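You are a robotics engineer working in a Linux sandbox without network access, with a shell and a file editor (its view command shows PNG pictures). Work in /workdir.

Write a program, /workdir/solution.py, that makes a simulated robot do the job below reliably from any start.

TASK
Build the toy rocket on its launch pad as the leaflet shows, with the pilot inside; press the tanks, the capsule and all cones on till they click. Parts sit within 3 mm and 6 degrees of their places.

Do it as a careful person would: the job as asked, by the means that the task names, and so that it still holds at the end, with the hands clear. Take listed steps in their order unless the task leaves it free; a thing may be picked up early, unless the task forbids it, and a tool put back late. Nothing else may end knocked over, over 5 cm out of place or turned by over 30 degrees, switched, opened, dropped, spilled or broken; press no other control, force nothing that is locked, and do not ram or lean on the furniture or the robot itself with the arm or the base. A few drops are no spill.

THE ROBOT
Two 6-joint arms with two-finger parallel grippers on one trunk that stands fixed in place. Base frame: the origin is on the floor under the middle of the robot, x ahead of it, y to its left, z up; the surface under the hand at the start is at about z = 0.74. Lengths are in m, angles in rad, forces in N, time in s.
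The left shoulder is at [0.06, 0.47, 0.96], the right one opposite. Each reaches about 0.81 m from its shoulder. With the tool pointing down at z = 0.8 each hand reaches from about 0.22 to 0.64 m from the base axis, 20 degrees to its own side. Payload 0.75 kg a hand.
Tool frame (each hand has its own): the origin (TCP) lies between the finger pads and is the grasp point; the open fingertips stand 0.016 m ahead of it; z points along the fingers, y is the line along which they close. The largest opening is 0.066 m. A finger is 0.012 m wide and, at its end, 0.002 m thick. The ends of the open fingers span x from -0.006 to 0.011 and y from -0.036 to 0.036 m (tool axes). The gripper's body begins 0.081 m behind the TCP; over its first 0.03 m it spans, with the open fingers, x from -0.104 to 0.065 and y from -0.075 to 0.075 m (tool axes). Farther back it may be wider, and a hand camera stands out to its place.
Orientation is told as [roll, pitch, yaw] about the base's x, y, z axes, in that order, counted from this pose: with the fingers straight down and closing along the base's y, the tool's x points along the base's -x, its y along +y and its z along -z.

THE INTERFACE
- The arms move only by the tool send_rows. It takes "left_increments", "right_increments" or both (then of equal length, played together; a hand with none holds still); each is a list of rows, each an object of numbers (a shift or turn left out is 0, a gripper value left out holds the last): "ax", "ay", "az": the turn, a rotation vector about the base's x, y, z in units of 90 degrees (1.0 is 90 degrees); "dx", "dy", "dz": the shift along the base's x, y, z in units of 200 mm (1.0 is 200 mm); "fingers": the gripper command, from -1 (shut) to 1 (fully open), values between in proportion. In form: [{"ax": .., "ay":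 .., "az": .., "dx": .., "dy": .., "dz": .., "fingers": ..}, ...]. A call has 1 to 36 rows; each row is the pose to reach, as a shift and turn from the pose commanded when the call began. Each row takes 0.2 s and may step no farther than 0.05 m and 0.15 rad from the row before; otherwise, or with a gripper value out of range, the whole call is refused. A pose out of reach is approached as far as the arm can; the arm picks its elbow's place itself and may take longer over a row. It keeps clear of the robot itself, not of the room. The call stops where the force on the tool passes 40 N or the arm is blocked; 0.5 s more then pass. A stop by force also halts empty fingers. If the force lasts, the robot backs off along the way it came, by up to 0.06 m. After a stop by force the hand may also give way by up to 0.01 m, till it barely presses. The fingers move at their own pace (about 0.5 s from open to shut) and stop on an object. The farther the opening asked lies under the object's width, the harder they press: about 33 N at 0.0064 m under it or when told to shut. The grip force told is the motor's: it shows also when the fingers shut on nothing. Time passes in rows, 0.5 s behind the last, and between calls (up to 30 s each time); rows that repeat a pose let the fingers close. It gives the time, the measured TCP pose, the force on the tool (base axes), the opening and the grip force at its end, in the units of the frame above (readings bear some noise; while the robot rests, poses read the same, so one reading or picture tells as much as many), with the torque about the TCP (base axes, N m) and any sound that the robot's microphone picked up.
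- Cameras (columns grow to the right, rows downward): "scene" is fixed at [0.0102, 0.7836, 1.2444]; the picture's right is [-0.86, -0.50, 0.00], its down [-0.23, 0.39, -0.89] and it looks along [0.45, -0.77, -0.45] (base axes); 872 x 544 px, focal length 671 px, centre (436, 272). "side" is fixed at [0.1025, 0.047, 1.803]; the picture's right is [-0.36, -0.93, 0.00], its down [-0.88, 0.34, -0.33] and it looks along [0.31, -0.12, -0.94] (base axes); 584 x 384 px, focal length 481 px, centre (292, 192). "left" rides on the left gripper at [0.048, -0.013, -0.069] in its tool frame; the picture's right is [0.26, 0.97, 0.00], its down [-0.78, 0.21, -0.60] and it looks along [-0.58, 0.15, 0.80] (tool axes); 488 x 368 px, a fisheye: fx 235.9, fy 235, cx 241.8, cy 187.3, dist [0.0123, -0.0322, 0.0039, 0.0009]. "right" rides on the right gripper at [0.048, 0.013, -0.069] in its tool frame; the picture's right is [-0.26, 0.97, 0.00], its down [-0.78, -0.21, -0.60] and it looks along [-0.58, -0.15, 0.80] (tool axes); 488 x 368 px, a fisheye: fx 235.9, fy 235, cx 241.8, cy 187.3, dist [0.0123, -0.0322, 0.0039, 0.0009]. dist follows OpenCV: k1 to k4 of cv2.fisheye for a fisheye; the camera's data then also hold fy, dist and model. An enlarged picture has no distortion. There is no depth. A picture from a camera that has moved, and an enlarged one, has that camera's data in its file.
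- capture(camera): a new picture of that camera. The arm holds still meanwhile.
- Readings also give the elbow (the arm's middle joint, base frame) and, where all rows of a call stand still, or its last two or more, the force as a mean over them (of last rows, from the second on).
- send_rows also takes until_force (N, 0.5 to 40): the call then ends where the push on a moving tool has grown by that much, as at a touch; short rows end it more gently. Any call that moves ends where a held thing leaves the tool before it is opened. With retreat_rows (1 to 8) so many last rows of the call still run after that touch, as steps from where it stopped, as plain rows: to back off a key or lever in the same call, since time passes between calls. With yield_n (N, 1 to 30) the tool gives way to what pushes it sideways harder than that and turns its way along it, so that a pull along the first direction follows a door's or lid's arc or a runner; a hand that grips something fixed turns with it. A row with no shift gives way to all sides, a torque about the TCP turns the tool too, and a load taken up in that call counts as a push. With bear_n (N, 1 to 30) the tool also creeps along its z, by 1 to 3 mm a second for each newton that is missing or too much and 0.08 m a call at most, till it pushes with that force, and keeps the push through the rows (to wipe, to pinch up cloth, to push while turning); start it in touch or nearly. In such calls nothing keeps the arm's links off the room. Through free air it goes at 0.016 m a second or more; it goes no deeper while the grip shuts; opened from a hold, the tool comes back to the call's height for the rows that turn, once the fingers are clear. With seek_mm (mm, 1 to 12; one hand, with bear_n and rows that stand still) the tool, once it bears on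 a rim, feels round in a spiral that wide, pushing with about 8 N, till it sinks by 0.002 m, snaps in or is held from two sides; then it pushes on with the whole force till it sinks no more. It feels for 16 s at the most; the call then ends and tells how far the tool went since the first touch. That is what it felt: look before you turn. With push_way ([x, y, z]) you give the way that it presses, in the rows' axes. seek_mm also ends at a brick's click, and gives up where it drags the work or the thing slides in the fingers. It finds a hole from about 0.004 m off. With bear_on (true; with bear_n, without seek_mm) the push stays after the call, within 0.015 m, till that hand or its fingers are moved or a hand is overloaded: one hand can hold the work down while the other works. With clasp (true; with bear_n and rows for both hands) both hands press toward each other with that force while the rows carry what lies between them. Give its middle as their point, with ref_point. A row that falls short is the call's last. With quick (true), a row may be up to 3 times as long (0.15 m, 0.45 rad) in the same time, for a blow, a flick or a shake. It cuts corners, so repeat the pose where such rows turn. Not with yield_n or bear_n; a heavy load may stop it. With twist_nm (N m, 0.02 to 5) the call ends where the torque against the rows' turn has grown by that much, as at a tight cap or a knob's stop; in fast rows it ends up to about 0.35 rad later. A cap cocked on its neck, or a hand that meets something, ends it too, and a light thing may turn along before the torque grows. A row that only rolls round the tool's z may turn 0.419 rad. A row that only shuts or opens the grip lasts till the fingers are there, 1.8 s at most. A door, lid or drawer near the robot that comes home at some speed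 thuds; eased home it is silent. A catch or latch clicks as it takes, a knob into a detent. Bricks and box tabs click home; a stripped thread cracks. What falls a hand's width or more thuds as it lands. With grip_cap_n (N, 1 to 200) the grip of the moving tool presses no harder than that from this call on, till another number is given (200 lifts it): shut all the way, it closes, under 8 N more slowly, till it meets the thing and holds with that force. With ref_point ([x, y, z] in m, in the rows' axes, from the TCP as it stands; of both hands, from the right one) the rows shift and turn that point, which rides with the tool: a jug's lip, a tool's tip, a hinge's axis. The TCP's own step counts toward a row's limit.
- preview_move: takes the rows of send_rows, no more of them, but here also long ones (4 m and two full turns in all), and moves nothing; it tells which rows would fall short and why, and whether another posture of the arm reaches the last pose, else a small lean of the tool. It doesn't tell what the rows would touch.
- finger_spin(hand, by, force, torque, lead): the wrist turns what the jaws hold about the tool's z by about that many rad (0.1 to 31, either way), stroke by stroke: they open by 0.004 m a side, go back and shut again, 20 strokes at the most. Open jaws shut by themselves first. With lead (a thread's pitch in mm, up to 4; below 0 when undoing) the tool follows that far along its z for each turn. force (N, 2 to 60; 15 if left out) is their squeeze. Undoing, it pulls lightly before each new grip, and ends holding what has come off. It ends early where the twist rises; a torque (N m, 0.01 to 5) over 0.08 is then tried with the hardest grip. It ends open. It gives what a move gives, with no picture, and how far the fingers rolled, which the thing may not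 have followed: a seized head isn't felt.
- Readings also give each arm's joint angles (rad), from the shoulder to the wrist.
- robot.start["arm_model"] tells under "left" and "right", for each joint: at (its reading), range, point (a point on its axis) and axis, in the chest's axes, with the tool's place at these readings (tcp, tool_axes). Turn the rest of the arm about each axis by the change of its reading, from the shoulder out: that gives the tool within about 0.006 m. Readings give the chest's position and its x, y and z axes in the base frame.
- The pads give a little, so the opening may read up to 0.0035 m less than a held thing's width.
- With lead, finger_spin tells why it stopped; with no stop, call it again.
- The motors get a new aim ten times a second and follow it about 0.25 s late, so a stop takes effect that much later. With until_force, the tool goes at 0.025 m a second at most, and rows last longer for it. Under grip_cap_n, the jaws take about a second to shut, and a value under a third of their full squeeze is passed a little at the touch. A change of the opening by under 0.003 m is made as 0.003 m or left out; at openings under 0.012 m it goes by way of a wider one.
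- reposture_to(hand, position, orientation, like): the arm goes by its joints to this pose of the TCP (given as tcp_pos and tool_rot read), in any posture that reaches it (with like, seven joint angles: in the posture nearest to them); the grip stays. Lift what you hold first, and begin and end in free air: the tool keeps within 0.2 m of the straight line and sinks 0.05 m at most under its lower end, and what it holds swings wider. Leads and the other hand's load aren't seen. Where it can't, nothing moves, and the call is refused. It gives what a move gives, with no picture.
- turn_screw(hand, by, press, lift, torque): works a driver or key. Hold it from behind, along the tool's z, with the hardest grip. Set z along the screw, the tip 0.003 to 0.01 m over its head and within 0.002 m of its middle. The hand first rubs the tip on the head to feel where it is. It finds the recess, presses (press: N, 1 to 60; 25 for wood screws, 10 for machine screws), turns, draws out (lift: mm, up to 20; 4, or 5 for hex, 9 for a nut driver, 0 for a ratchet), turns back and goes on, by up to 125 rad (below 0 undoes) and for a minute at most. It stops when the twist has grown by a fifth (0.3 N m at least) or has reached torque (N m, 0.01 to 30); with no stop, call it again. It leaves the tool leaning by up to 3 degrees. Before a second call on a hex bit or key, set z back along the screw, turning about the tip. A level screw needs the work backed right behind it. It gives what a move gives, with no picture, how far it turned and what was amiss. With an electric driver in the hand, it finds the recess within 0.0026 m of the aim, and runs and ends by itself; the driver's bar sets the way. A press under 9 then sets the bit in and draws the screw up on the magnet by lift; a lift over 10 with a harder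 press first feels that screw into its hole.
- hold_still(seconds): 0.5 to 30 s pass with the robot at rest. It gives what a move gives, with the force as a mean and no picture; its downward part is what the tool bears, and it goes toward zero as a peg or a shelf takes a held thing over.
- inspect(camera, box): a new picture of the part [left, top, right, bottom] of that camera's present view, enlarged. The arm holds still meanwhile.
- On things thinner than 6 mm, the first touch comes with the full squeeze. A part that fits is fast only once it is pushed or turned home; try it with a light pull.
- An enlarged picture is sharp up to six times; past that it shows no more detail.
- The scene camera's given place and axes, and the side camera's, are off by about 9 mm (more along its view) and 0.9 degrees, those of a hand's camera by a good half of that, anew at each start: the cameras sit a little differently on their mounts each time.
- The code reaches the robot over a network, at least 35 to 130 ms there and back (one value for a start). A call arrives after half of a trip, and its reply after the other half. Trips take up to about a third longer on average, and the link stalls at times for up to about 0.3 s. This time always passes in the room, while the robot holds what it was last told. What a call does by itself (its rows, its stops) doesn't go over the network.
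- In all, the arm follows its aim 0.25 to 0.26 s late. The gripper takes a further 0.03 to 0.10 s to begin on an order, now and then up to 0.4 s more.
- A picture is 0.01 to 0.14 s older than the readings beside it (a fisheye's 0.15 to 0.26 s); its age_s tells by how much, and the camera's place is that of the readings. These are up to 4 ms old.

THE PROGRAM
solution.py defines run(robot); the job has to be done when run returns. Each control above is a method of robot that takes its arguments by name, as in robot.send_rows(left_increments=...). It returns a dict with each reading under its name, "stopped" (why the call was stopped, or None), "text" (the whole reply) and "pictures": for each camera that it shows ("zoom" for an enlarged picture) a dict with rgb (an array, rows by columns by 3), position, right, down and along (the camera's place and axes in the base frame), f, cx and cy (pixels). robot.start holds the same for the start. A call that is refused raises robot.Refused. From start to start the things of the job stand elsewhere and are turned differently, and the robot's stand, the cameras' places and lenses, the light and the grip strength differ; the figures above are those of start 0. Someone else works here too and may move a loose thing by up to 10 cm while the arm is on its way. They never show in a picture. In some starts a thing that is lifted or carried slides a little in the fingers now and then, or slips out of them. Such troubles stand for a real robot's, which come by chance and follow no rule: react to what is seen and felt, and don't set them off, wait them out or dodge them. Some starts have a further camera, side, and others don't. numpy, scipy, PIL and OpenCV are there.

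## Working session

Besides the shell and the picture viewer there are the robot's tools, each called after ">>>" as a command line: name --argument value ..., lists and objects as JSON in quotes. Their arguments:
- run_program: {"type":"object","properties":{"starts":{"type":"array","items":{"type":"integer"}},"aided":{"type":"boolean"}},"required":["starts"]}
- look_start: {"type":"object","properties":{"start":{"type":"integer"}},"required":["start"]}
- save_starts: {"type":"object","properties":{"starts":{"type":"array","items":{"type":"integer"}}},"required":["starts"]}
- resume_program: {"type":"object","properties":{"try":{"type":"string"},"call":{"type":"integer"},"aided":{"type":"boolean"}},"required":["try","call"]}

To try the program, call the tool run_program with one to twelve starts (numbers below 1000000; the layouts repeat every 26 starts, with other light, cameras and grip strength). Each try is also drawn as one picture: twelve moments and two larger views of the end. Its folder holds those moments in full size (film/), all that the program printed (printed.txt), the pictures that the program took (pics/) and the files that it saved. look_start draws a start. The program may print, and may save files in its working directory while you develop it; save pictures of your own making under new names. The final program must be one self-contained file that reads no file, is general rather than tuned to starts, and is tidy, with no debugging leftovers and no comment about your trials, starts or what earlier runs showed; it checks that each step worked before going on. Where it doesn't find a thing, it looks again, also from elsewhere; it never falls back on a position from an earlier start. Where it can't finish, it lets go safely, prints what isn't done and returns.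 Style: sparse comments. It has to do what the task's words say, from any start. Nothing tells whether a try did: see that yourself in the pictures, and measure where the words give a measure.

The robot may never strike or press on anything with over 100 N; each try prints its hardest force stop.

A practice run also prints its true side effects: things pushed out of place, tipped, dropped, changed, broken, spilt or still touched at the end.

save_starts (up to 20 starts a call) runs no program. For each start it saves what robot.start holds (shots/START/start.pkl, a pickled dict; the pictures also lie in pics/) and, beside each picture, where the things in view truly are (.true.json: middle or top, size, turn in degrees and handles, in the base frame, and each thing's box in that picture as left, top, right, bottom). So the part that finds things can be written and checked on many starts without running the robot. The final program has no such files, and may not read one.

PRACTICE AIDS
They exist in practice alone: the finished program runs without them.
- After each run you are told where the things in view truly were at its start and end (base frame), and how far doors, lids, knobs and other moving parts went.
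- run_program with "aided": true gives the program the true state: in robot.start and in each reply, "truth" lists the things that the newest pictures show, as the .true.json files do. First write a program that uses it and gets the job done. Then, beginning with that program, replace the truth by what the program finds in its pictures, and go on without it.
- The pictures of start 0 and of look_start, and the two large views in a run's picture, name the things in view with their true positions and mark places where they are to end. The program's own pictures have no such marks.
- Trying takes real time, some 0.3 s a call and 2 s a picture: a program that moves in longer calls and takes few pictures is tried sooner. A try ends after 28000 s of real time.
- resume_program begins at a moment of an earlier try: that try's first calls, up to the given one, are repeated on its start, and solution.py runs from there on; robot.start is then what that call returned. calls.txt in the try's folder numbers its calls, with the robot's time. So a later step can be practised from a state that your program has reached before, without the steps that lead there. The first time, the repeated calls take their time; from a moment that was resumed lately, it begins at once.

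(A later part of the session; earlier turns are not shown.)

>>> run_program --starts '[17,18,24,25,26,27,28,29,30,31,32,33]'

```text
start 17: the program ran to its end; ended at 927 s after 465 calls; force stops 0; side effects: none; picture: runs/045_start17/film.png
truly, at the start (base frame, m): launch pad middle [0.483, -0.036, 0.768], turned -88.0 degrees; engine bell middle [0.327, 0.402, 0.754], turned 114.0 degrees; tail section middle [0.354, 0.253, 0.773], turned -95.0 degrees; rocket fin middle [0.357, -0.257, 0.777], turned -88.0 degrees; rocket fin middle [0.362, -0.377, 0.777], turned -88.0 degrees; rocket fin middle [0.409, -0.255, 0.777], turned -88.0 degrees; rocket fin middle [0.414, -0.375, 0.777], turned -88.0 degrees; side booster middle [0.535, -0.211, 0.805], turned -88.0 degrees; side booster middle [0.543, -0.411, 0.805], turned -88.0 degrees; booster yoke middle [0.497, -0.313, 0.763], turned -88.0 degrees; toy pilot middle [0.406, 0.158, 0.762], turned -83.0 degrees; fuel tank middle [0.346, 0.165, 0.774], turned -95.0 degrees; booster cone middle [0.305, -0.361, 0.758], turned 161.0 degrees; booster cone middle [0.41, -0.459, 0.759], turned -166.0 degrees; oxygen tank middle [0.501, 0.365, 0.767], turned 83.0 degrees; adapter cone middle [0.438, 0.245, 0.761], turned -95.0 degrees
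truly, at the end (base frame, m): launch pad middle [0.379, -0.032, 0.768], turned 9.0 degrees; engine bell middle [0.379, -0.033, 0.766], turned 25.0 degrees; tail section middle [0.379, -0.032, 0.803], turned -171.0 degrees; rocket fin middle [0.348, -0.01, 0.788], turned 144.0 degrees; rocket fin middle [0.356, -0.063, 0.788], turned -126.0 degrees; rocket fin middle [0.41, -0.054, 0.788], turned -36.0 degrees; rocket fin middle [0.401, -0.001, 0.788], turned 54.0 degrees; side booster middle [0.54, -0.211, 0.805], turned -88.0 degrees; side booster middle [0.548, -0.411, 0.805], turned -88.0 degrees; booster yoke middle [0.502, -0.313, 0.763], turned -88.0 degrees; toy pilot middle [0.406, 0.158, 0.762], turned -83.0 degrees; fuel tank middle [0.346, 0.165, 0.774], turned -95.0 degrees; booster cone middle [0.308, -0.361, 0.758], turned 160.0 degrees; booster cone middle [0.414, -0.459, 0.759], turned -168.0 degrees; oxygen tank middle [0.501, 0.365, 0.767], turned 83.0 degrees; adapter cone middle [0.438, 0.245, 0.761], turned -95.0 degrees
6 built; 8 troubles; ["DROPPED ['tail', 0.44231377420026796, 0] 12 [0.3757, 0.086, 0.8725]", "DROPPED ['fin', 0.4170654995605606, 1] 14 [0.3554, -0.1407, 0.9211]"] ALL DONE

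start 18: the program ran to its end; ended at 838 s after 389 calls; force stops 0; side effects: none; picture: runs/045_start18/film.png
truly, at the start (base frame, m): launch pad middle [0.54, 0.047, 0.768], turned -57.0 degrees; engine bell middle [0.422, 0.408, 0.756], turned 3.0 degrees; tail section middle [0.453, 0.306, 0.773], turned -90.0 degrees; rocket fin middle [0.483, -0.173, 0.777], turned -106.0 degrees; rocket fin middle [0.45, -0.288, 0.777], turned -106.0 degrees; rocket fin middle [0.533, -0.187, 0.777], turned -106.0 degrees; rocket fin middle [0.5, -0.302, 0.777], turned -106.0 degrees; side booster middle [0.667, -0.185, 0.805], turned -106.0 degrees; side booster middle [0.612, -0.377, 0.805], turned -106.0 degrees; booster yoke middle [0.599, -0.27, 0.763], turned -106.0 degrees; toy pilot middle [0.578, 0.215, 0.762], turned 137.0 degrees; fuel tank middle [0.452, 0.218, 0.774], turned -90.0 degrees; booster cone middle [0.603, -0.167, 0.761], turned -106.0 degrees; booster cone middle [0.469, -0.359, 0.761], turned 34.0 degrees; oxygen tank middle [0.5, 0.386, 0.767], turned -149.0 degrees; adapter cone middle [0.537, 0.306, 0.761], turned -90.0 degrees
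truly, at the end (base frame, m): launch pad middle [0.426, 0.006, 0.768], turned 23.0 degrees; engine bell middle [0.427, 0.005, 0.766], turned -29.0 degrees; tail section middle [0.426, 0.006, 0.803], turned 23.0 degrees; rocket fin middle [0.44, 0.041, 0.788], turned 68.0 degrees; rocket fin middle [0.391, 0.019, 0.788], turned 159.0 degrees; rocket fin middle [0.462, -0.008, 0.788], turned -22.0 degrees; rocket fin middle [0.412, -0.03, 0.788], turned -112.0 degrees; side booster middle [0.669, -0.185, 0.805], turned -106.0 degrees; side booster middle [0.615, -0.378, 0.805], turned -106.0 degrees; booster yoke middle [0.601, -0.27, 0.763], turned -106.0 degrees; toy pilot middle [0.579, 0.215, 0.762], turned 137.0 degrees; fuel tank middle [0.453, 0.218, 0.774], turned -90.0 degrees; booster cone middle [0.605, -0.167, 0.761], turned -106.0 degrees; booster cone middle [0.472, -0.361, 0.761], turned 34.0 degrees; oxygen tank middle [0.501, 0.386, 0.767], turned -150.0 degrees; adapter cone middle [0.538, 0.306, 0.761], turned -90.0 degrees
6 built; 2 troubles; ["DROPPED ['bell', 0.48852845145710344, 0] 16 [0.426, 0.1297, 0.8609]", "DROPPED ['fin', 0.6424177105882101, 2] 19 [0.3978, -0.036, 0.9122]"] ALL DONE

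start 24: the program ran to its end; ended at 744 s after 221 calls; force stops 4, the hardest at 49 N; side effects: rocket tail on the floor; picture: runs/045_start24/film.png
truly, at the start (base frame, m): launch pad middle [0.61, -0.05, 0.768], turned -112.0 degrees; engine bell middle [0.454, 0.409, 0.756], turned -152.0 degrees; tail section middle [0.47, 0.276, 0.773], turned -94.0 degrees; rocket fin middle [0.476, -0.242, 0.777], turned -91.0 degrees; rocket fin middle [0.473, -0.362, 0.777], turned -91.0 degrees; rocket fin middle [0.528, -0.243, 0.777], turned -91.0 degrees; rocket fin middle [0.525, -0.363, 0.777], turned -91.0 degrees; side booster middle [0.656, -0.207, 0.805], turned -91.0 degrees; side booster middle [0.652, -0.407, 0.805], turned -91.0 degrees; booster yoke middle [0.612, -0.306, 0.763], turned -91.0 degrees; toy pilot middle [0.61, 0.17, 0.762], turned -137.0 degrees; fuel tank middle [0.464, 0.189, 0.774], turned -94.0 degrees; booster cone middle [0.424, -0.214, 0.758], turned 163.0 degrees; booster cone middle [0.449, -0.46, 0.755], turned 104.0 degrees; oxygen tank middle [0.56, 0.358, 0.767], turned -94.0 degrees; adapter cone middle [0.554, 0.271, 0.761], turned -94.0 degrees
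truly, at the end (base frame, m): launch pad middle [0.424, -0.031, 0.768], turned -40.0 degrees; engine bell middle [0.424, -0.03, 0.766], turned 124.0 degrees; tail section middle [0.956, -0.598, 0.026], turned 119.0 degrees; rocket fin middle [0.476, -0.242, 0.777], turned -91.0 degrees; rocket fin middle [0.473, -0.362, 0.777], turned -91.0 degrees; rocket fin middle [0.528, -0.243, 0.777], turned -91.0 degrees; rocket fin middle [0.525, -0.363, 0.777], turned -91.0 degrees; side booster middle [0.656, -0.207, 0.805], turned -91.0 degrees; side booster middle [0.652, -0.407, 0.805], turned -91.0 degrees; booster yoke middle [0.612, -0.306, 0.763], turned -91.0 degrees; toy pilot middle [0.609, 0.17, 0.762], turned -137.0 degrees; fuel tank middle [0.464, 0.189, 0.774], turned -94.0 degrees; booster cone middle [0.424, -0.214, 0.758], turned 163.0 degrees; booster cone middle [0.449, -0.46, 0.755], turned 104.0 degrees; oxygen tank middle [0.559, 0.358, 0.767], turned -94.0 degrees; adapter cone middle [0.553, 0.271, 0.761], turned -94.0 degrees
1 built; 9 troubles; ["DROPPED ['bell', 0.16585557648795807, 0] 4 [0.439, 0.3203, 0.8591]", "DROPPED ['tail', 0.4042919399361101, 0] 12 [0.4385, 0.1121, 0.8667]"] ^^^^^^^^^
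  File "/workdir/src/h_job.py", line 722, in persist
    raise Trouble(last)
vis.Trouble: no tail is in sight

start 25: the program ran to its end; ended at 713 s after 344 calls; force stops 0; side effects: none; picture: runs/045_start25/film.png
truly, at the start (base frame, m): launch pad middle [0.573, 0.097, 0.768], turned -53.0 degrees; engine bell middle [0.454, 0.5, 0.756], turned 158.0 degrees; tail section middle [0.486, 0.415, 0.773], turned -98.0 degrees; rocket fin middle [0.465, -0.112, 0.777], turned -88.0 degrees; rocket fin middle [0.469, -0.232, 0.777], turned -88.0 degrees; rocket fin middle [0.517, -0.11, 0.777], turned -88.0 degrees; rocket fin middle [0.521, -0.23, 0.777], turned -88.0 degrees; side booster middle [0.644, -0.068, 0.805], turned -88.0 degrees; side booster middle [0.65, -0.268, 0.805], turned -88.0 degrees; booster yoke middle [0.605, -0.169, 0.763], turned -88.0 degrees; toy pilot middle [0.626, 0.437, 0.762], turned 154.0 degrees; fuel tank middle [0.474, 0.328, 0.774], turned -98.0 degrees; booster cone middle [0.626, -0.315, 0.758], turned -4.0 degrees; booster cone middle [0.467, -0.306, 0.761], turned -176.0 degrees; oxygen tank middle [0.604, 0.549, 0.765], turned -167.0 degrees; adapter cone middle [0.569, 0.404, 0.761], turned -98.0 degrees
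truly, at the end (base frame, m): launch pad middle [0.415, 0.054, 0.768], turned 95.0 degrees; engine bell middle [0.416, 0.055, 0.766], turned -109.0 degrees; tail section middle [0.415, 0.055, 0.803], turned -85.0 degrees; rocket fin middle [0.444, 0.03, 0.788], turned -40.0 degrees; rocket fin middle [0.386, 0.08, 0.788], turned 140.0 degrees; rocket fin middle [0.44, 0.083, 0.788], turned 50.0 degrees; rocket fin middle [0.39, 0.025, 0.788], turned -130.0 degrees; side booster middle [0.647, -0.068, 0.805], turned -88.0 degrees; side booster middle [0.652, -0.268, 0.805], turned -88.0 degrees; booster yoke middle [0.607, -0.169, 0.763], turned -88.0 degrees; toy pilot middle [0.626, 0.437, 0.762], turned 154.0 degrees; fuel tank middle [0.475, 0.328, 0.774], turned -98.0 degrees; booster cone middle [0.627, -0.315, 0.758], turned -6.0 degrees; booster cone middle [0.469, -0.305, 0.761], turned -177.0 degrees; oxygen tank middle [0.605, 0.549, 0.765], turned -167.0 degrees; adapter cone middle [0.569, 0.404, 0.761], turned -98.0 degrees
6 built; 2 troubles; ["DROPPED ['tail', 0.9089787650100277, 0] 27 [0.431, 0.0585, 0.8517]", "DROPPED ['fin', 0.15307028095459377, 2] 3 [0.4593, -0.2153, 0.9054]"] ALL DONE

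start 26: the program ran to its end; ended at 884 s after 415 calls; force stops 0; side effects: rocket fin0 on the floor; picture: runs/045_start26/film.png
truly, at the start (base frame, m): launch pad middle [0.454, -0.064, 0.768], turned -80.0 degrees; engine bell middle [0.379, 0.411, 0.754], turned 82.0 degrees; tail section middle [0.361, 0.303, 0.773], turned -5.0 degrees; rocket fin middle [0.37, -0.288, 0.777], turned -78.0 degrees; rocket fin middle [0.395, -0.405, 0.777], turned -78.0 degrees; rocket fin middle [0.421, -0.277, 0.777], turned -78.0 degrees; rocket fin middle [0.446, -0.394, 0.777], turned -78.0 degrees; side booster middle [0.538, -0.212, 0.805], turned -78.0 degrees; side booster middle [0.58, -0.408, 0.805], turned -78.0 degrees; booster yoke middle [0.518, -0.319, 0.763], turned -78.0 degrees; toy pilot middle [0.526, 0.288, 0.762], turned -69.0 degrees; fuel tank middle [0.368, 0.177, 0.774], turned -90.0 degrees; booster cone middle [0.473, -0.226, 0.761], turned -78.0 degrees; booster cone middle [0.309, -0.259, 0.758], turned -41.0 degrees; oxygen tank middle [0.577, 0.384, 0.767], turned -15.0 degrees; adapter cone middle [0.452, 0.265, 0.761], turned -90.0 degrees
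truly, at the end (base frame, m): launch pad middle [0.372, -0.027, 0.768], turned 147.0 degrees; engine bell middle [0.372, -0.027, 0.766], turned -165.0 degrees; tail section middle [0.372, -0.027, 0.803], turned -121.0 degrees; rocket fin middle [-0.017, -0.345, 0.019], turned -147.0 degrees; rocket fin middle [0.335, -0.037, 0.788], turned -166.0 degrees; rocket fin middle [0.362, 0.009, 0.788], turned 104.0 degrees; rocket fin middle [0.409, -0.018, 0.788], turned 14.0 degrees; side booster middle [0.542, -0.211, 0.805], turned -77.0 degrees; side booster middle [0.586, -0.406, 0.805], turned -77.0 degrees; booster yoke middle [0.523, -0.318, 0.763], turned -77.0 degrees; toy pilot middle [0.526, 0.288, 0.762], turned -69.0 degrees; fuel tank middle [0.368, 0.177, 0.774], turned -90.0 degrees; booster cone middle [0.478, -0.226, 0.761], turned -77.0 degrees; booster cone middle [0.312, -0.259, 0.758], turned -43.0 degrees; oxygen tank middle [0.577, 0.384, 0.767], turned -16.0 degrees; adapter cone middle [0.452, 0.265, 0.761], turned -90.0 degrees
5 built; 10 troubles; ["DROPPED ['bell', 0.7314034802221374, 0] 23 [0.3863, -0.0021, 0.8548]", "DROPPED ['fin', 0.7483461434897111, 1] 26 [0.3474, -0.0694, 0.9147]"] ^^^^^^^^^^
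  File "/workdir/src/h_job.py", line 722, in persist
    raise Trouble(last)
vis.Trouble: no fin is in sight

start 27: the program ran to its end; ended at 717 s after 358 calls; force stops 1, the hardest at 40 N; side effects: none; picture: runs/045_start27/film.png
truly, at the start (base frame, m): launch pad middle [0.605, 0.034, 0.768], turned -82.0 degrees; engine bell middle [0.655, 0.422, 0.756], turned -158.0 degrees; tail section middle [0.46, 0.292, 0.773], turned -82.0 degrees; rocket fin middle [0.466, -0.18, 0.777], turned -95.0 degrees; rocket fin middle [0.455, -0.3, 0.777], turned -95.0 degrees; rocket fin middle [0.517, -0.185, 0.777], turned -95.0 degrees; rocket fin middle [0.507, -0.304, 0.777], turned -95.0 degrees; side booster middle [0.648, -0.157, 0.805], turned -95.0 degrees; side booster middle [0.631, -0.357, 0.805], turned -95.0 degrees; booster yoke middle [0.598, -0.253, 0.763], turned -95.0 degrees; toy pilot middle [0.559, 0.366, 0.762], turned 41.0 degrees; fuel tank middle [0.472, 0.205, 0.774], turned -82.0 degrees; booster cone middle [0.582, -0.152, 0.761], turned -95.0 degrees; booster cone middle [0.463, -0.411, 0.755], turned -149.0 degrees; oxygen tank middle [0.537, 0.43, 0.767], turned 41.0 degrees; adapter cone middle [0.543, 0.303, 0.761], turned -82.0 degrees
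truly, at the end (base frame, m): launch pad middle [0.406, 0.013, 0.768], turned 22.0 degrees; engine bell middle [0.407, 0.013, 0.766], turned -178.0 degrees; tail section middle [0.406, 0.014, 0.803], turned 22.0 degrees; rocket fin middle [0.421, 0.049, 0.788], turned 67.0 degrees; rocket fin middle [0.391, -0.022, 0.788], turned -113.0 degrees; rocket fin middle [0.441, -0.001, 0.788], turned -23.0 degrees; rocket fin middle [0.371, 0.029, 0.788], turned 157.0 degrees; side booster middle [0.651, -0.157, 0.805], turned -95.0 degrees; side booster middle [0.635, -0.357, 0.805], turned -95.0 degrees; booster yoke middle [0.601, -0.254, 0.763], turned -95.0 degrees; toy pilot middle [0.558, 0.366, 0.762], turned 41.0 degrees; fuel tank middle [0.471, 0.205, 0.774], turned -82.0 degrees; booster cone middle [0.585, -0.152, 0.761], turned -95.0 degrees; booster cone middle [0.463, -0.411, 0.755], turned -149.0 degrees; oxygen tank middle [0.536, 0.43, 0.767], turned 41.0 degrees; adapter cone middle [0.542, 0.303, 0.761], turned -82.0 degrees
6 built; 5 troubles; ["DROPPED ['tail', 0.9322670313236552, 0] 25 [0.425, -0.0031, 0.8472]", "DROPPED ['fin', 0.26594670467085235, 2] 9 [0.4696, -0.2117, 0.9102]"] ALL DONE

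start 28: the program ran to its end; ended at 1115 s after 281 calls; force stops 0; side effects: rocket engine on the floor; picture: runs/045_start28/film.png
truly, at the start (base frame, m): launch pad middle [0.54, -0.008, 0.768], turned -70.0 degrees; engine bell middle [0.437, 0.408, 0.754], turned 126.0 degrees; tail section middle [0.468, 0.265, 0.773], turned -90.0 degrees; rocket fin middle [0.454, -0.244, 0.777], turned -88.0 degrees; rocket fin middle [0.459, -0.364, 0.777], turned -88.0 degrees; rocket fin middle [0.506, -0.242, 0.777], turned -88.0 degrees; rocket fin middle [0.511, -0.362, 0.777], turned -88.0 degrees; side booster middle [0.633, -0.198, 0.805], turned -88.0 degrees; side booster middle [0.641, -0.398, 0.805], turned -88.0 degrees; booster yoke middle [0.595, -0.299, 0.763], turned -88.0 degrees; toy pilot middle [0.634, 0.309, 0.762], turned -90.0 degrees; fuel tank middle [0.468, 0.177, 0.774], turned -90.0 degrees; booster cone middle [0.409, -0.424, 0.758], turned -64.0 degrees; booster cone middle [0.547, -0.444, 0.759], turned 85.0 degrees; oxygen tank middle [0.539, 0.395, 0.767], turned 77.0 degrees; adapter cone middle [0.576, 0.292, 0.761], turned -52.0 degrees
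truly, at the end (base frame, m): launch pad middle [0.426, -0.027, 0.768], turned -41.0 degrees; engine bell middle [0.188, 0.186, 0.01], turned -68.0 degrees; tail section middle [0.468, 0.265, 0.773], turned -90.0 degrees; rocket fin middle [0.454, -0.244, 0.777], turned -88.0 degrees; rocket fin middle [0.459, -0.364, 0.777], turned -88.0 degrees; rocket fin middle [0.506, -0.242, 0.777], turned -88.0 degrees; rocket fin middle [0.511, -0.362, 0.777], turned -88.0 degrees; side booster middle [0.633, -0.198, 0.805], turned -88.0 degrees; side booster middle [0.641, -0.398, 0.805], turned -88.0 degrees; booster yoke middle [0.595, -0.299, 0.763], turned -88.0 degrees; toy pilot middle [0.634, 0.309, 0.762], turned -90.0 degrees; fuel tank middle [0.468, 0.177, 0.774], turned -90.0 degrees; booster cone middle [0.409, -0.424, 0.758], turned -64.0 degrees; booster cone middle [0.547, -0.444, 0.759], turned 85.0 degrees; oxygen tank middle [0.539, 0.395, 0.767], turned 77.0 degrees; adapter cone middle [0.576, 0.292, 0.761], turned -52.0 degrees
0 built; 8 troubles; ["DROPPED ['bell', 0.8556053795995523, 0] 29 [0.4234, -0.0286, 0.8584]"] ^^^^^^^^^
  File "/workdir/src/h_job.py", line 722, in persist
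    raise Trouble(last)
vis.Trouble: no bell is in sight

start 29: the program ran to its end; ended at 1171 s after 286 calls; force stops 0; side effects: rocket engine on the floor; picture: runs/045_start29/film.png
truly, at the start (base frame, m): launch pad middle [0.394, -0.096, 0.768], turned -73.0 degrees; engine bell middle [0.27, 0.284, 0.755], turned 154.0 degrees; tail section middle [0.322, 0.217, 0.773], turned -90.0 degrees; rocket fin middle [0.334, -0.291, 0.777], turned -107.0 degrees; rocket fin middle [0.298, -0.406, 0.777], turned -107.0 degrees; rocket fin middle [0.383, -0.307, 0.777], turned -107.0 degrees; rocket fin middle [0.347, -0.421, 0.777], turned -107.0 degrees; side booster middle [0.517, -0.308, 0.805], turned -107.0 degrees; side booster middle [0.457, -0.499, 0.805], turned -107.0 degrees; booster yoke middle [0.447, -0.391, 0.763], turned -107.0 degrees; toy pilot middle [0.464, 0.122, 0.762], turned 157.0 degrees; fuel tank middle [0.322, 0.129, 0.774], turned -90.0 degrees; booster cone middle [0.454, -0.289, 0.761], turned -107.0 degrees; booster cone middle [0.368, -0.49, 0.761], turned 138.0 degrees; oxygen tank middle [0.511, 0.342, 0.767], turned -12.0 degrees; adapter cone middle [0.436, 0.274, 0.761], turned -16.0 degrees
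truly, at the end (base frame, m): launch pad middle [0.392, -0.032, 0.768], turned -37.0 degrees; engine bell middle [0.001, 0.484, 0.01], turned -116.0 degrees; tail section middle [0.322, 0.217, 0.773], turned -90.0 degrees; rocket fin middle [0.334, -0.291, 0.777], turned -107.0 degrees; rocket fin middle [0.298, -0.406, 0.777], turned -107.0 degrees; rocket fin middle [0.383, -0.307, 0.777], turned -107.0 degrees; rocket fin middle [0.347, -0.421, 0.777], turned -107.0 degrees; side booster middle [0.517, -0.308, 0.805], turned -107.0 degrees; side booster middle [0.457, -0.499, 0.805], turned -107.0 degrees; booster yoke middle [0.447, -0.391, 0.763], turned -107.0 degrees; toy pilot middle [0.464, 0.122, 0.762], turned 157.0 degrees; fuel tank middle [0.322, 0.129, 0.774], turned -90.0 degrees; booster cone middle [0.454, -0.289, 0.761], turned -107.0 degrees; booster cone middle [0.368, -0.49, 0.761], turned 138.0 degrees; oxygen tank middle [0.511, 0.342, 0.767], turned -12.0 degrees; adapter cone middle [0.436, 0.274, 0.761], turned -16.0 degrees
0 built; 8 troubles; ["DROPPED ['bell', 0.4024861242360185, 0] 14 [0.3071, 0.1873, 0.946]"] ^^^^^^^^^
  File "/workdir/src/h_job.py", line 722, in persist
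    raise Trouble(last)
vis.Trouble: no bell is in sight

start 30: the program ran to its end; ended at 826 s after 398 calls; force stops 0; side effects: none; picture: runs/045_start30/film.png
truly, at the start (base frame, m): launch pad middle [0.478, 0.012, 0.768], turned -79.0 degrees; engine bell middle [0.367, 0.378, 0.756], turned -96.0 degrees; tail section middle [0.359, 0.29, 0.773], turned -96.0 degrees; rocket fin middle [0.363, -0.244, 0.777], turned -88.0 degrees; rocket fin middle [0.368, -0.364, 0.777], turned -88.0 degrees; rocket fin middle [0.415, -0.242, 0.777], turned -88.0 degrees; rocket fin middle [0.42, -0.362, 0.777], turned -88.0 degrees; side booster middle [0.541, -0.198, 0.805], turned -88.0 degrees; side booster middle [0.549, -0.398, 0.805], turned -88.0 degrees; booster yoke middle [0.503, -0.3, 0.763], turned -88.0 degrees; toy pilot middle [0.542, 0.259, 0.762], turned -174.0 degrees; fuel tank middle [0.35, 0.202, 0.774], turned -96.0 degrees; booster cone middle [0.314, -0.318, 0.758], turned 13.0 degrees; booster cone middle [0.437, -0.436, 0.761], turned 74.0 degrees; oxygen tank middle [0.486, 0.363, 0.767], turned 161.0 degrees; adapter cone middle [0.442, 0.282, 0.761], turned -96.0 degrees
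truly, at the end (base frame, m): launch pad middle [0.368, -0.014, 0.768], turned 148.0 degrees; engine bell middle [0.368, -0.014, 0.766], turned -69.0 degrees; tail section middle [0.368, -0.014, 0.803], turned 58.0 degrees; rocket fin middle [0.359, 0.024, 0.788], turned 103.0 degrees; rocket fin middle [0.377, -0.051, 0.788], turned -77.0 degrees; rocket fin middle [0.405, -0.005, 0.788], turned 13.0 degrees; rocket fin middle [0.331, -0.022, 0.788], turned -167.0 degrees; side booster middle [0.545, -0.198, 0.805], turned -88.0 degrees; side booster middle [0.554, -0.398, 0.805], turned -88.0 degrees; booster yoke middle [0.508, -0.3, 0.763], turned -88.0 degrees; toy pilot middle [0.562, 0.279, 0.762], turned -173.0 degrees; fuel tank middle [0.383, 0.229, 0.779], turned -93.0 degrees; booster cone middle [0.316, -0.318, 0.758], turned 11.0 degrees; booster cone middle [0.442, -0.436, 0.761], turned 74.0 degrees; oxygen tank middle [0.505, 0.381, 0.767], turned 162.0 degrees; adapter cone middle [0.462, 0.299, 0.761], turned -95.0 degrees
6 built; 3 troubles; ["DROPPED ['bell', 0.2661023683873644, 0] 7 [0.3684, 0.2471, 0.8623]", "DROPPED ['tail', 0.5533068932169019, 0] 17 [0.3769, 0.0803, 0.8675]"] ALL DONE

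start 31: the program ran to its end; ended at 790 s after 377 calls; force stops 0; side effects: none; picture: runs/045_start31/film.png
truly, at the start (base frame, m): launch pad middle [0.619, 0.086, 0.768], turned -101.0 degrees; engine bell middle [0.632, 0.504, 0.755], turned 160.0 degrees; tail section middle [0.468, 0.365, 0.773], turned -90.0 degrees; rocket fin middle [0.465, -0.144, 0.777], turned -90.0 degrees; rocket fin middle [0.465, -0.264, 0.777], turned -90.0 degrees; rocket fin middle [0.517, -0.145, 0.777], turned -90.0 degrees; rocket fin middle [0.517, -0.265, 0.777], turned -90.0 degrees; side booster middle [0.646, -0.107, 0.805], turned -90.0 degrees; side booster middle [0.645, -0.307, 0.805], turned -90.0 degrees; booster yoke middle [0.603, -0.206, 0.763], turned -90.0 degrees; toy pilot middle [0.631, 0.374, 0.762], turned -16.0 degrees; fuel tank middle [0.468, 0.277, 0.774], turned -90.0 degrees; booster cone middle [0.429, -0.362, 0.755], turned 36.0 degrees; booster cone middle [0.533, -0.35, 0.759], turned -86.0 degrees; oxygen tank middle [0.461, 0.509, 0.766], turned 122.0 degrees; adapter cone middle [0.552, 0.365, 0.761], turned -90.0 degrees
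truly, at the end (base frame, m): launch pad middle [0.429, 0.04, 0.768], turned 24.0 degrees; engine bell middle [0.43, 0.039, 0.766], turned 66.0 degrees; tail section middle [0.429, 0.04, 0.803], turned 24.0 degrees; rocket fin middle [0.465, 0.026, 0.788], turned -21.0 degrees; rocket fin middle [0.416, 0.004, 0.788], turned -111.0 degrees; rocket fin middle [0.443, 0.075, 0.788], turned 69.0 degrees; rocket fin middle [0.393, 0.053, 0.788], turned 159.0 degrees; side booster middle [0.647, -0.106, 0.805], turned -90.0 degrees; side booster middle [0.648, -0.306, 0.805], turned -90.0 degrees; booster yoke middle [0.606, -0.206, 0.763], turned -90.0 degrees; toy pilot middle [0.653, 0.368, 0.754], turned -110.0 degrees; fuel tank middle [0.468, 0.277, 0.774], turned -90.0 degrees; booster cone middle [0.429, -0.362, 0.755], turned 36.0 degrees; booster cone middle [0.536, -0.351, 0.759], turned -88.0 degrees; oxygen tank middle [0.461, 0.509, 0.766], turned 122.0 degrees; adapter cone middle [0.552, 0.365, 0.761], turned -90.0 degrees
6 built; 2 troubles; ["DROPPED ['bell', 0.3031099537896186, 0] 9 [0.5523, 0.3309, 0.9251]", "DROPPED ['fin', 0.19398778299481956, 2] 6 [0.4943, -0.2158, 0.9029]"] ALL DONE

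start 32: the program ran to its end; ended at 1011 s after 255 calls; force stops 0; side effects: none; picture: runs/045_start32/film.png
truly, at the start (base frame, m): launch pad middle [0.556, 0.002, 0.768], turned -111.0 degrees; engine bell middle [0.6, 0.367, 0.756], turned 103.0 degrees; tail section middle [0.399, 0.321, 0.773], turned 170.0 degrees; rocket fin middle [0.406, -0.25, 0.777], turned -88.0 degrees; rocket fin middle [0.411, -0.37, 0.777], turned -88.0 degrees; rocket fin middle [0.458, -0.248, 0.777], turned -88.0 degrees; rocket fin middle [0.463, -0.368, 0.777], turned -88.0 degrees; side booster middle [0.584, -0.204, 0.805], turned -88.0 degrees; side booster middle [0.593, -0.404, 0.805], turned -88.0 degrees; booster yoke middle [0.546, -0.306, 0.763], turned -88.0 degrees; toy pilot middle [0.58, 0.286, 0.762], turned 129.0 degrees; fuel tank middle [0.418, 0.177, 0.774], turned -90.0 degrees; booster cone middle [0.518, -0.207, 0.761], turned -88.0 degrees; booster cone middle [0.502, -0.44, 0.761], turned -159.0 degrees; oxygen tank middle [0.462, 0.413, 0.765], turned 70.0 degrees; adapter cone middle [0.518, 0.32, 0.761], turned -74.0 degrees
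truly, at the end (base frame, m): launch pad middle [0.388, -0.013, 0.768], turned -36.0 degrees; engine bell middle [0.388, -0.013, 0.766], turned 14.0 degrees; tail section middle [0.173, 0.066, 0.071], turned 155.0 degrees; rocket fin middle [0.406, -0.25, 0.777], turned -88.0 degrees; rocket fin middle [0.411, -0.37, 0.777], turned -88.0 degrees; rocket fin middle [0.458, -0.248, 0.777], turned -88.0 degrees; rocket fin middle [0.463, -0.368, 0.777], turned -88.0 degrees; side booster middle [0.584, -0.204, 0.805], turned -88.0 degrees; side booster middle [0.593, -0.404, 0.805], turned -88.0 degrees; booster yoke middle [0.546, -0.306, 0.763], turned -88.0 degrees; toy pilot middle [0.58, 0.286, 0.762], turned 129.0 degrees; fuel tank middle [0.418, 0.177, 0.774], turned -90.0 degrees; booster cone middle [0.518, -0.207, 0.761], turned -88.0 degrees; booster cone middle [0.502, -0.44, 0.761], turned -159.0 degrees; oxygen tank middle [0.463, 0.413, 0.765], turned 70.0 degrees; adapter cone middle [0.518, 0.32, 0.761], turned -74.0 degrees
1 built; 8 troubles; ["DROPPED ['tail', 0.899176779037425, 0] 28 [0.387, -0.0141, 0.8498]"] ^^^^^^^^^
  File "/workdir/src/h_job.py", line 722, in persist
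    raise Trouble(last)
vis.Trouble: no tail is in sight

start 33: the program ran to its end; ended at 849 s after 397 calls; force stops 0; side effects: none; picture: runs/045_start33/film.png
truly, at the start (base frame, m): launch pad middle [0.526, 0.017, 0.768], turned -96.0 degrees; engine bell middle [0.407, 0.362, 0.754], turned -48.0 degrees; tail section middle [0.473, 0.259, 0.773], turned -86.0 degrees; rocket fin middle [0.478, -0.201, 0.777], turned -108.0 degrees; rocket fin middle [0.44, -0.315, 0.777], turned -108.0 degrees; rocket fin middle [0.527, -0.217, 0.777], turned -108.0 degrees; rocket fin middle [0.49, -0.331, 0.777], turned -108.0 degrees; side booster middle [0.661, -0.22, 0.805], turned -108.0 degrees; side booster middle [0.599, -0.41, 0.805], turned -108.0 degrees; booster yoke middle [0.59, -0.302, 0.763], turned -108.0 degrees; toy pilot middle [0.62, 0.173, 0.762], turned 136.0 degrees; fuel tank middle [0.479, 0.171, 0.774], turned -86.0 degrees; booster cone middle [0.598, -0.199, 0.761], turned -108.0 degrees; booster cone middle [0.498, -0.403, 0.761], turned 144.0 degrees; oxygen tank middle [0.597, 0.347, 0.767], turned 12.0 degrees; adapter cone middle [0.557, 0.265, 0.761], turned -86.0 degrees
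truly, at the end (base frame, m): launch pad middle [0.415, -0.021, 0.768], turned 12.0 degrees; engine bell middle [0.416, -0.022, 0.766], turned 82.0 degrees; tail section middle [0.416, -0.022, 0.803], turned -167.0 degrees; rocket fin middle [0.436, 0.011, 0.788], turned 58.0 degrees; rocket fin middle [0.383, -0.001, 0.788], turned 148.0 degrees; rocket fin middle [0.448, -0.042, 0.788], turned -32.0 degrees; rocket fin middle [0.395, -0.054, 0.788], turned -122.0 degrees; side booster middle [0.663, -0.22, 0.805], turned -108.0 degrees; side booster middle [0.603, -0.411, 0.805], turned -108.0 degrees; booster yoke middle [0.593, -0.303, 0.763], turned -108.0 degrees; toy pilot middle [0.62, 0.173, 0.762], turned 136.0 degrees; fuel tank middle [0.479, 0.171, 0.774], turned -86.0 degrees; booster cone middle [0.601, -0.2, 0.761], turned -108.0 degrees; booster cone middle [0.502, -0.405, 0.761], turned 144.0 degrees; oxygen tank middle [0.597, 0.347, 0.767], turned 12.0 degrees; adapter cone middle [0.557, 0.265, 0.761], turned -86.0 degrees
6 built; 2 troubles; ["DROPPED ['tail', 0.6982603553161641, 0] 18 [0.4248, -0.0143, 0.866]", "DROPPED ['fin', 0.29894714054952787, 2] 10 [0.4239, -0.2302, 0.9152]"] ALL DONE
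```

```bash
cd /workdir; for s in 24 26 17 27; do echo "=== $s"; grep -v "^       [0-9]" runs/045_start$s/log.txt | grep -E "DROPPED|Trouble|STUDY|spare|==|^   \[|present|width|heard" | cut -c1-230 | tail -60; done
```

```text
=== 24
== explored call 34 cpu 24 wall 101 mem 257
     width 23.4 of 22
     width 15.7 of 16
== pad call 56 cpu 26 wall 163 mem 258
     width 32.9 of 34
DROPPED ['bell', 0.16585557648795807, 0] 4 [0.439, 0.3203, 0.8591]
Trouble: the left arm let go for practice.
     STUDY bell [0.441 0.389 0.756] 0 ['0.67', '0.68', '0.27']
     width 32.9 of 34
== bell call 116 cpu 100 wall 591 mem 258
     width 50.0 of 52
   [129 send_rows] heard: thud
DROPPED ['tail', 0.4042919399361101, 0] 12 [0.4385, 0.1121, 0.8667]
Trouble: the left arm let go for practice.
     STUDY tail [ 0.405 -0.093  0.796] 48 ['0.42', '0.33', '0.08']
Trouble: no tail is in sight.
     STUDY tail [0.658 0.445 0.77 ] 86 ['0.22', '0.29', '0.20']
   [186 send_rows] stopped in row 18 (right hand): the force on the tool passed its limit at 43 N (the readings are from after the stop); the commanded pose is now the measured one
Trouble: the right arm stopped in row 18 (right hand): the force on the tool passed its limit at 43 N (the readings are from after the stop); the commanded pose is now the measured one.
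     spare left 653.5 0.052000000000000005 usual 642.3 [[0.142, -0.478, -0.867, 0.372], [0.955, 0.296, -0.007, -0.551], [0.26, -0.827, 0.498, 0.769]]
     spare right 31.8 0.052000000000000005 usual 15.5 [[0.142, -0.478, -0.867, 0.372], [0.955, 0.296, -0.007, -0.551], [0.26, -0.827, 0.498, 0.769]]
   [189 send_rows] stopped in row 7 (right hand): the force on the tool passed its limit at 47 N (the readings are from after the stop); the commanded pose is now the measured one
Trouble: the right arm stopped in row 7 (right hand): the force on the tool passed its limit at 47 N (the readings are from after the stop); the commanded pose is now the measured one.
     spare left 653.5 0.052000000000000005 usual 642.3 [[0.142, -0.478, -0.867, 0.372], [0.955, 0.296, -0.007, -0.551], [0.26, -0.827, 0.498, 0.769]]
     spare right 31.8 0.052000000000000005 usual 15.5 [[0.142, -0.478, -0.867, 0.372], [0.955, 0.296, -0.007, -0.551], [0.26, -0.827, 0.498, 0.769]]
   [192 send_rows] stopped in row 7 (right hand): the force on the tool passed its limit at 49 N (the readings are from after the stop); the commanded pose is now the measured one
Trouble: the right arm stopped in row 7 (right hand): the force on the tool passed its limit at 49 N (the readings are from after the stop); the commanded pose is now the measured one.
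     spare left 653.5 0.052000000000000005 usual 642.3 [[0.142, -0.478, -0.867, 0.372], [0.955, 0.296, -0.007, -0.551], [0.26, -0.827, 0.498, 0.769]]
     spare right 31.8 0.052000000000000005 usual 15.5 [[0.142, -0.478, -0.867, 0.372], [0.955, 0.296, -0.007, -0.551], [0.26, -0.827, 0.498, 0.769]]
   [195 send_rows] stopped in row 7 (right hand): the force on the tool passed its limit at 40 N (the readings are from after the stop); the commanded pose is now the measured one
Trouble: the right arm stopped in row 7 (right hand): the force on the tool passed its limit at 40 N (the readings are from after the stop); the commanded pose is now the measured one.
     spare left 653.5 0.052000000000000005 usual 642.3 [[0.142, -0.478, -0.867, 0.372], [0.955, 0.296, -0.007, -0.551], [0.26, -0.827, 0.498, 0.769]]
     spare right 31.8 0.052000000000000005 usual 15.5 [[0.142, -0.478, -0.867, 0.372], [0.955, 0.296, -0.007, -0.551], [0.26, -0.827, 0.498, 0.769]]
Trouble: the tail is not where it was.
Trouble: no tail is in sight.
    raise Trouble(last)
vis.Trouble: no tail is in sight
=== 26
== explored call 35 cpu 26 wall 135 mem 263
     width 15.7 of 16
== pad call 46 cpu 28 wall 173 mem 264
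     width 32.9 of 34
DROPPED ['bell', 0.7314034802221374, 0] 23 [0.3863, -0.0021, 0.8548]
Trouble: the left arm let go for practice.
     STUDY bell [0.386 0.013 0.765] 0 ['0.64', '0.61', '0.58']
     width 33.1 of 34
== bell call 108 cpu 105 wall 659 mem 264
     width 49.8 of 52
== tail call 136 cpu 109 wall 726 mem 264
     present 3.4 3.4 0
     width 3.1 of 4
== fin call 165 cpu 116 wall 828 mem 264
     present 7.8 7.8 0
     width 3.1 of 4
   [172 send_rows] heard: thud
DROPPED ['fin', 0.7483461434897111, 1] 26 [0.3474, -0.0694, 0.9147]
Trouble: the right arm let go for practice.
   [173 send_rows] heard: thud
     present 7.8 7.8 0
     width 3.1 of 4
== fin call 217 cpu 124 wall 952 mem 264
     present 189.0 9.5 -180
     width 51.0 of 52
     width 51.0 of 52
     width 2.9 of 4
== fin call 264 cpu 134 wall 1100 mem 264
Trouble: no fin is in sight.
Trouble: no fin is in sight.
Trouble: no fin is in sight.
Trouble: no fin is in sight.
Trouble: no fin is in sight.
Trouble: no fin is in sight.
Trouble: no fin is in sight.
Trouble: no fin is in sight.
    raise Trouble(last)
vis.Trouble: no fin is in sight
=== 17
     width 32.9 of 34
== bell call 81 cpu 31 wall 243 mem 254
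     width 51.0 of 52
DROPPED ['tail', 0.44231377420026796, 0] 12 [0.3757, 0.086, 0.8725]
Trouble: the left arm let go for practice.
     STUDY tail [0.471 0.046 0.765] 90 ['0.66', '0.67', '0.66']
     spare left 12.9 0.052000000000000005 usual 55.0 [[0.115, 0.21, -0.971, 0.497], [0.479, 0.844, 0.239, 0.04], [0.87, -0.493, -0.003, 0.766]]
     spare right 23.9 0.052000000000000005 usual 102.5 [[0.115, 0.21, -0.971, 0.497], [0.479, 0.844, 0.239, 0.04], [0.87, -0.493, -0.003, 0.766]]
     width 49.7 of 52
     width 49.7 of 52
== tail call 157 cpu 186 wall 1056 mem 254
     present 3.4 3.4 0
     width 3.0 of 4
== fin call 184 cpu 191 wall 1110 mem 254
     present 7.7 7.7 0
     width 3.0 of 4
   [191 send_rows] heard: thud
DROPPED ['fin', 0.4170654995605606, 1] 14 [0.3554, -0.1407, 0.9211]
Trouble: the right arm let go for practice.
     STUDY fin [ 0.418 -0.117  0.742] 89 ['0.68', '0.69', '0.70']
     present 7.7 7.7 0
     width 3.0 of 4
== fin call 237 cpu 261 wall 1485 mem 254
     present 190.1 9.6 -180
     width 49.7 of 52
     width 3.0 of 4
== fin call 275 cpu 270 wall 1616 mem 254
     spare left 113.4 0.04 usual 623.0 [[0.928, 0.056, -0.368, 0.409], [-0.368, -0.011, -0.93, -0.08], [-0.056, 0.998, 0.01, 0.743]]
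     spare right 71.2 0.023 usual 257.9 [[0.928, 0.056, -0.368, 0.409], [-0.368, -0.011, -0.93, -0.08], [-0.056, 0.998, 0.01, 0.743]]
     present 287.3 6.6 -138
     width 51.0 of 52
     width 50.8 of 52
     width 0.0 of 23
Trouble: the fingers did not close on the fin.
     spare left 158.6 0.04 usual 727.3 [[0.961, -0.109, -0.256, 0.398], [-0.243, 0.115, -0.963, -0.095], [0.134, 0.987, 0.084, 0.732]]
     spare right 91.1 0.023 usual 255.6 [[0.961, -0.109, -0.256, 0.398], [-0.243, 0.115, -0.963, -0.095], [0.134, 0.987, 0.084, 0.732]]
     present 0.5 0.5 0
Trouble: the fingers do not get round the fin.
     spare left 134.0 0.04 usual 670.9 [[0.909, -0.053, -0.414, 0.409], [-0.409, 0.09, -0.908, -0.103], [0.085, 0.995, 0.06, 0.735]]
     spare right 65.8 0.023 usual 260.2 [[0.909, -0.053, -0.414, 0.409], [-0.409, 0.09, -0.908, -0.103], [0.085, 0.995, 0.06, 0.735]]
     present 0.5 0.5 0
Trouble: the fingers do not get round the fin.
     spare left 141.3 0.04 usual 674.4 [[0.907, -0.075, -0.415, 0.409], [-0.405, 0.116, -0.907, -0.103], [0.116, 0.99, 0.075, 0.734]]
     spare right 66.5 0.023 usual 255.8 [[0.907, -0.075, -0.415, 0.409], [-0.405, 0.116, -0.907, -0.103], [0.116, 0.99, 0.075, 0.734]]
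     present 0.5 0.5 0
Trouble: the fingers do not get round the fin.
     spare left 136.5 0.04 usual 672.3 [[0.909, -0.059, -0.413, 0.41], [-0.407, 0.096, -0.908, -0.103], [0.093, 0.994, 0.063, 0.735]]
     spare right 69.8 0.023 usual 259.6 [[0.909, -0.059, -0.413, 0.41], [-0.407, 0.096, -0.908, -0.103], [0.093, 0.994, 0.063, 0.735]]
     present 0.5 0.5 0
Trouble: the fingers do not get round the fin.
     spare left 136.6 0.04 usual 672.4 [[0.908, -0.06, -0.414, 0.41], [-0.408, 0.099, -0.908, -0.103], [0.095, 0.993, 0.065, 0.735]]
     spare right 71.6 0.023 usual 259.3 [[0.908, -0.06, -0.414, 0.41], [-0.408, 0.099, -0.908, -0.103], [0.095, 0.993, 0.065, 0.735]]
     present 0.5 0.5 0
Trouble: the fingers do not get round the fin.
     spare left 132.9 0.04 usual 670.4 [[0.909, -0.056, -0.414, 0.409], [-0.408, 0.094, -0.908, -0.103], [0.09, 0.994, 0.062, 0.735]]
     spare right 72.0 0.023 usual 259.4 [[0.909, -0.056, -0.414, 0.409], [-0.408, 0.094, -0.908, -0.103], [0.09, 0.994, 0.062, 0.735]]
     present 0.5 0.5 0
     width 21.9 of 23
     width 3.0 of 4
== fin call 464 cpu 292 wall 2005 mem 254
=== 27
== explored call 34 cpu 28 wall 151 mem 251
Trouble: the pad is not where it was.
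     width 23.2 of 22
   [46 send_rows] stopped in row 8 (left hand): the force on the tool passed its limit at 40 N (the readings are from after the stop); the commanded pose is now the measured one
Trouble: the left arm stopped in row 8 (left hand): the force on the tool passed its limit at 40 N (the readings are from after the stop); the commanded pose is now the measured one.
     width 23.2 of 22
== pad call 65 cpu 34 wall 234 mem 257
     width 32.9 of 34
== bell call 92 cpu 38 wall 314 mem 257
     width 49.9 of 52
DROPPED ['tail', 0.9322670313236552, 0] 25 [0.425, -0.0031, 0.8472]
Trouble: the left arm let go for practice.
Trouble: the tail and the rocket do not show as they should.
== tail call 130 cpu 45 wall 413 mem 257
     present 3.3 3.3 0
     width 2.8 of 4
== fin call 156 cpu 49 wall 472 mem 257
     present 7.9 7.9 0
     width 3.1 of 4
== fin call 180 cpu 53 wall 536 mem 257
     present 238.6 9.4 -174
     width 51.2 of 52
     width 51.2 of 52
     width 50.8 of 52
     width 51.2 of 52
     width 51.2 of 52
     width 3.1 of 4
   [241 send_rows] heard: thud
DROPPED ['fin', 0.26594670467085235, 2] 9 [0.4696, -0.2117, 0.9102]
Trouble: the right arm let go for practice.
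     STUDY fin [ 0.491 -0.142  0.749] 90 ['0.72', '0.63', '0.68']
     present 3.2 3.2 0
     width 3.1 of 4
== fin call 285 cpu 138 wall 1165 mem 258
     spare left 74.7 0.023 usual 705.1 [[-0.923, 0.056, -0.381, 0.523], [0.38, -0.032, -0.924, -0.122], [-0.064, -0.998, 0.009, 0.751]]
     spare right 9.1 0.023 usual 254.3 [[-0.923, 0.056, -0.381, 0.523], [0.38, -0.032, -0.924, -0.122], [-0.064, -0.998, 0.009, 0.751]]
     present 249.7 6.7 -132
     width 49.9 of 52
     width 49.9 of 52
     width 22.0 of 23
     width 3.1 of 4
== fin call 357 cpu 153 wall 1421 mem 258
```

```bash
cd /workdir; for s in 28 29 32; do echo "=== $s"; grep -v "^       [0-9]" runs/045_start$s/log.txt | grep -E "DROPPED|Trouble|STUDY|spare|==|^   \[|present|width|heard" | cut -c1-200 | tail -22; done
```

```text
=== 28
     width 15.7 of 16
== pad call 56 cpu 27 wall 189 mem 257
     width 32.6 of 34
DROPPED ['bell', 0.8556053795995523, 0] 29 [0.4234, -0.0286, 0.8584]
Trouble: the left arm let go for practice.
   [67 send_rows] heard: thud
     STUDY bell [0.248 0.193 0.771] 62 ['0.10', '0.35', '0.59']
Trouble: no bell is in sight.
     STUDY bell [ 0.289 -0.257  0.764] 88 ['0.51', '0.14', '0.11']
Trouble: no bell is in sight.
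     STUDY bell [0.307 0.258 0.759] 70 ['0.09', '0.40', '0.32']
Trouble: no bell is in sight.
     STUDY bell [0.246 0.2   0.776] 65 ['0.10', '0.38', '0.58']
Trouble: no bell is in sight.
     STUDY bell [ 0.304 -0.274  0.772] 123 ['0.64', '0.55', '0.08']
Trouble: no bell is in sight.
     STUDY bell [0.305 0.28  0.772] 67 ['0.34', '0.64', '0.32']
Trouble: no bell is in sight.
     STUDY bell [0.613 0.591 0.752] 79 ['0.14', '0.51', '0.16']
Trouble: no bell is in sight.
    raise Trouble(last)
vis.Trouble: no bell is in sight
=== 29
     width 33.8 of 34
   [58 send_rows] heard: thud
DROPPED ['bell', 0.4024861242360185, 0] 14 [0.3071, 0.1873, 0.946]
Trouble: the left arm let go for practice.
   [59 send_rows] heard: thud
     STUDY bell [ 0.194 -0.258  0.781] 116 ['0.10', '0.51', '0.17']
Trouble: no bell is in sight.
     STUDY bell [0.37  0.533 0.753] 72 ['0.50', '0.19']
     STUDY bell [ 0.187 -0.257  0.797] 126 ['0.24', '0.51', '0.19']
Trouble: no bell is in sight.
     STUDY bell [ 0.166 -0.046  0.784] 75 ['0.55', '0.10', '0.05']
Trouble: no bell is in sight.
Trouble: no bell is in sight.
     STUDY bell [0.37  0.533 0.757] 80 ['0.12', '0.58', '0.18']
Trouble: no bell is in sight.
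     STUDY bell [ 0.162 -0.064  0.768] 74 ['0.53', '0.10', '0.05']
     STUDY bell [ 0.158 -0.221  0.761] 103 ['0.04', '0.04', '0.42']
Trouble: no bell is in sight.
     STUDY bell [ 0.191 -0.262  0.792] 126 ['0.40', '0.51', '0.16']
Trouble: no bell is in sight.
    raise Trouble(last)
vis.Trouble: no bell is in sight
=== 32
== explored call 34 cpu 25 wall 123 mem 251
     width 15.8 of 16
     width 15.8 of 16
== pad call 57 cpu 27 wall 188 mem 257
     width 33.1 of 34
== bell call 88 cpu 31 wall 254 mem 257
     width 50.0 of 52
DROPPED ['tail', 0.899176779037425, 0] 28 [0.387, -0.0141, 0.8498]
Trouble: the left arm let go for practice.
   [102 send_rows] heard: thud, thud
Trouble: no tail is in sight.
     STUDY tail [ 0.272 -0.058  0.763] 88 ['0.23', '0.23', '0.17']
Trouble: no tail is in sight.
     STUDY tail [ 0.31  -0.105  0.788] 64 ['0.39', '0.41', '0.16']
Trouble: no tail is in sight.
Trouble: no tail is in sight.
Trouble: no tail is in sight.
     STUDY tail [ 0.329 -0.09   0.769] 98 ['0.19', '0.15', '0.42']
Trouble: no tail is in sight.
Trouble: no tail is in sight.
    raise Trouble(last)
vis.Trouble: no tail is in sight
```

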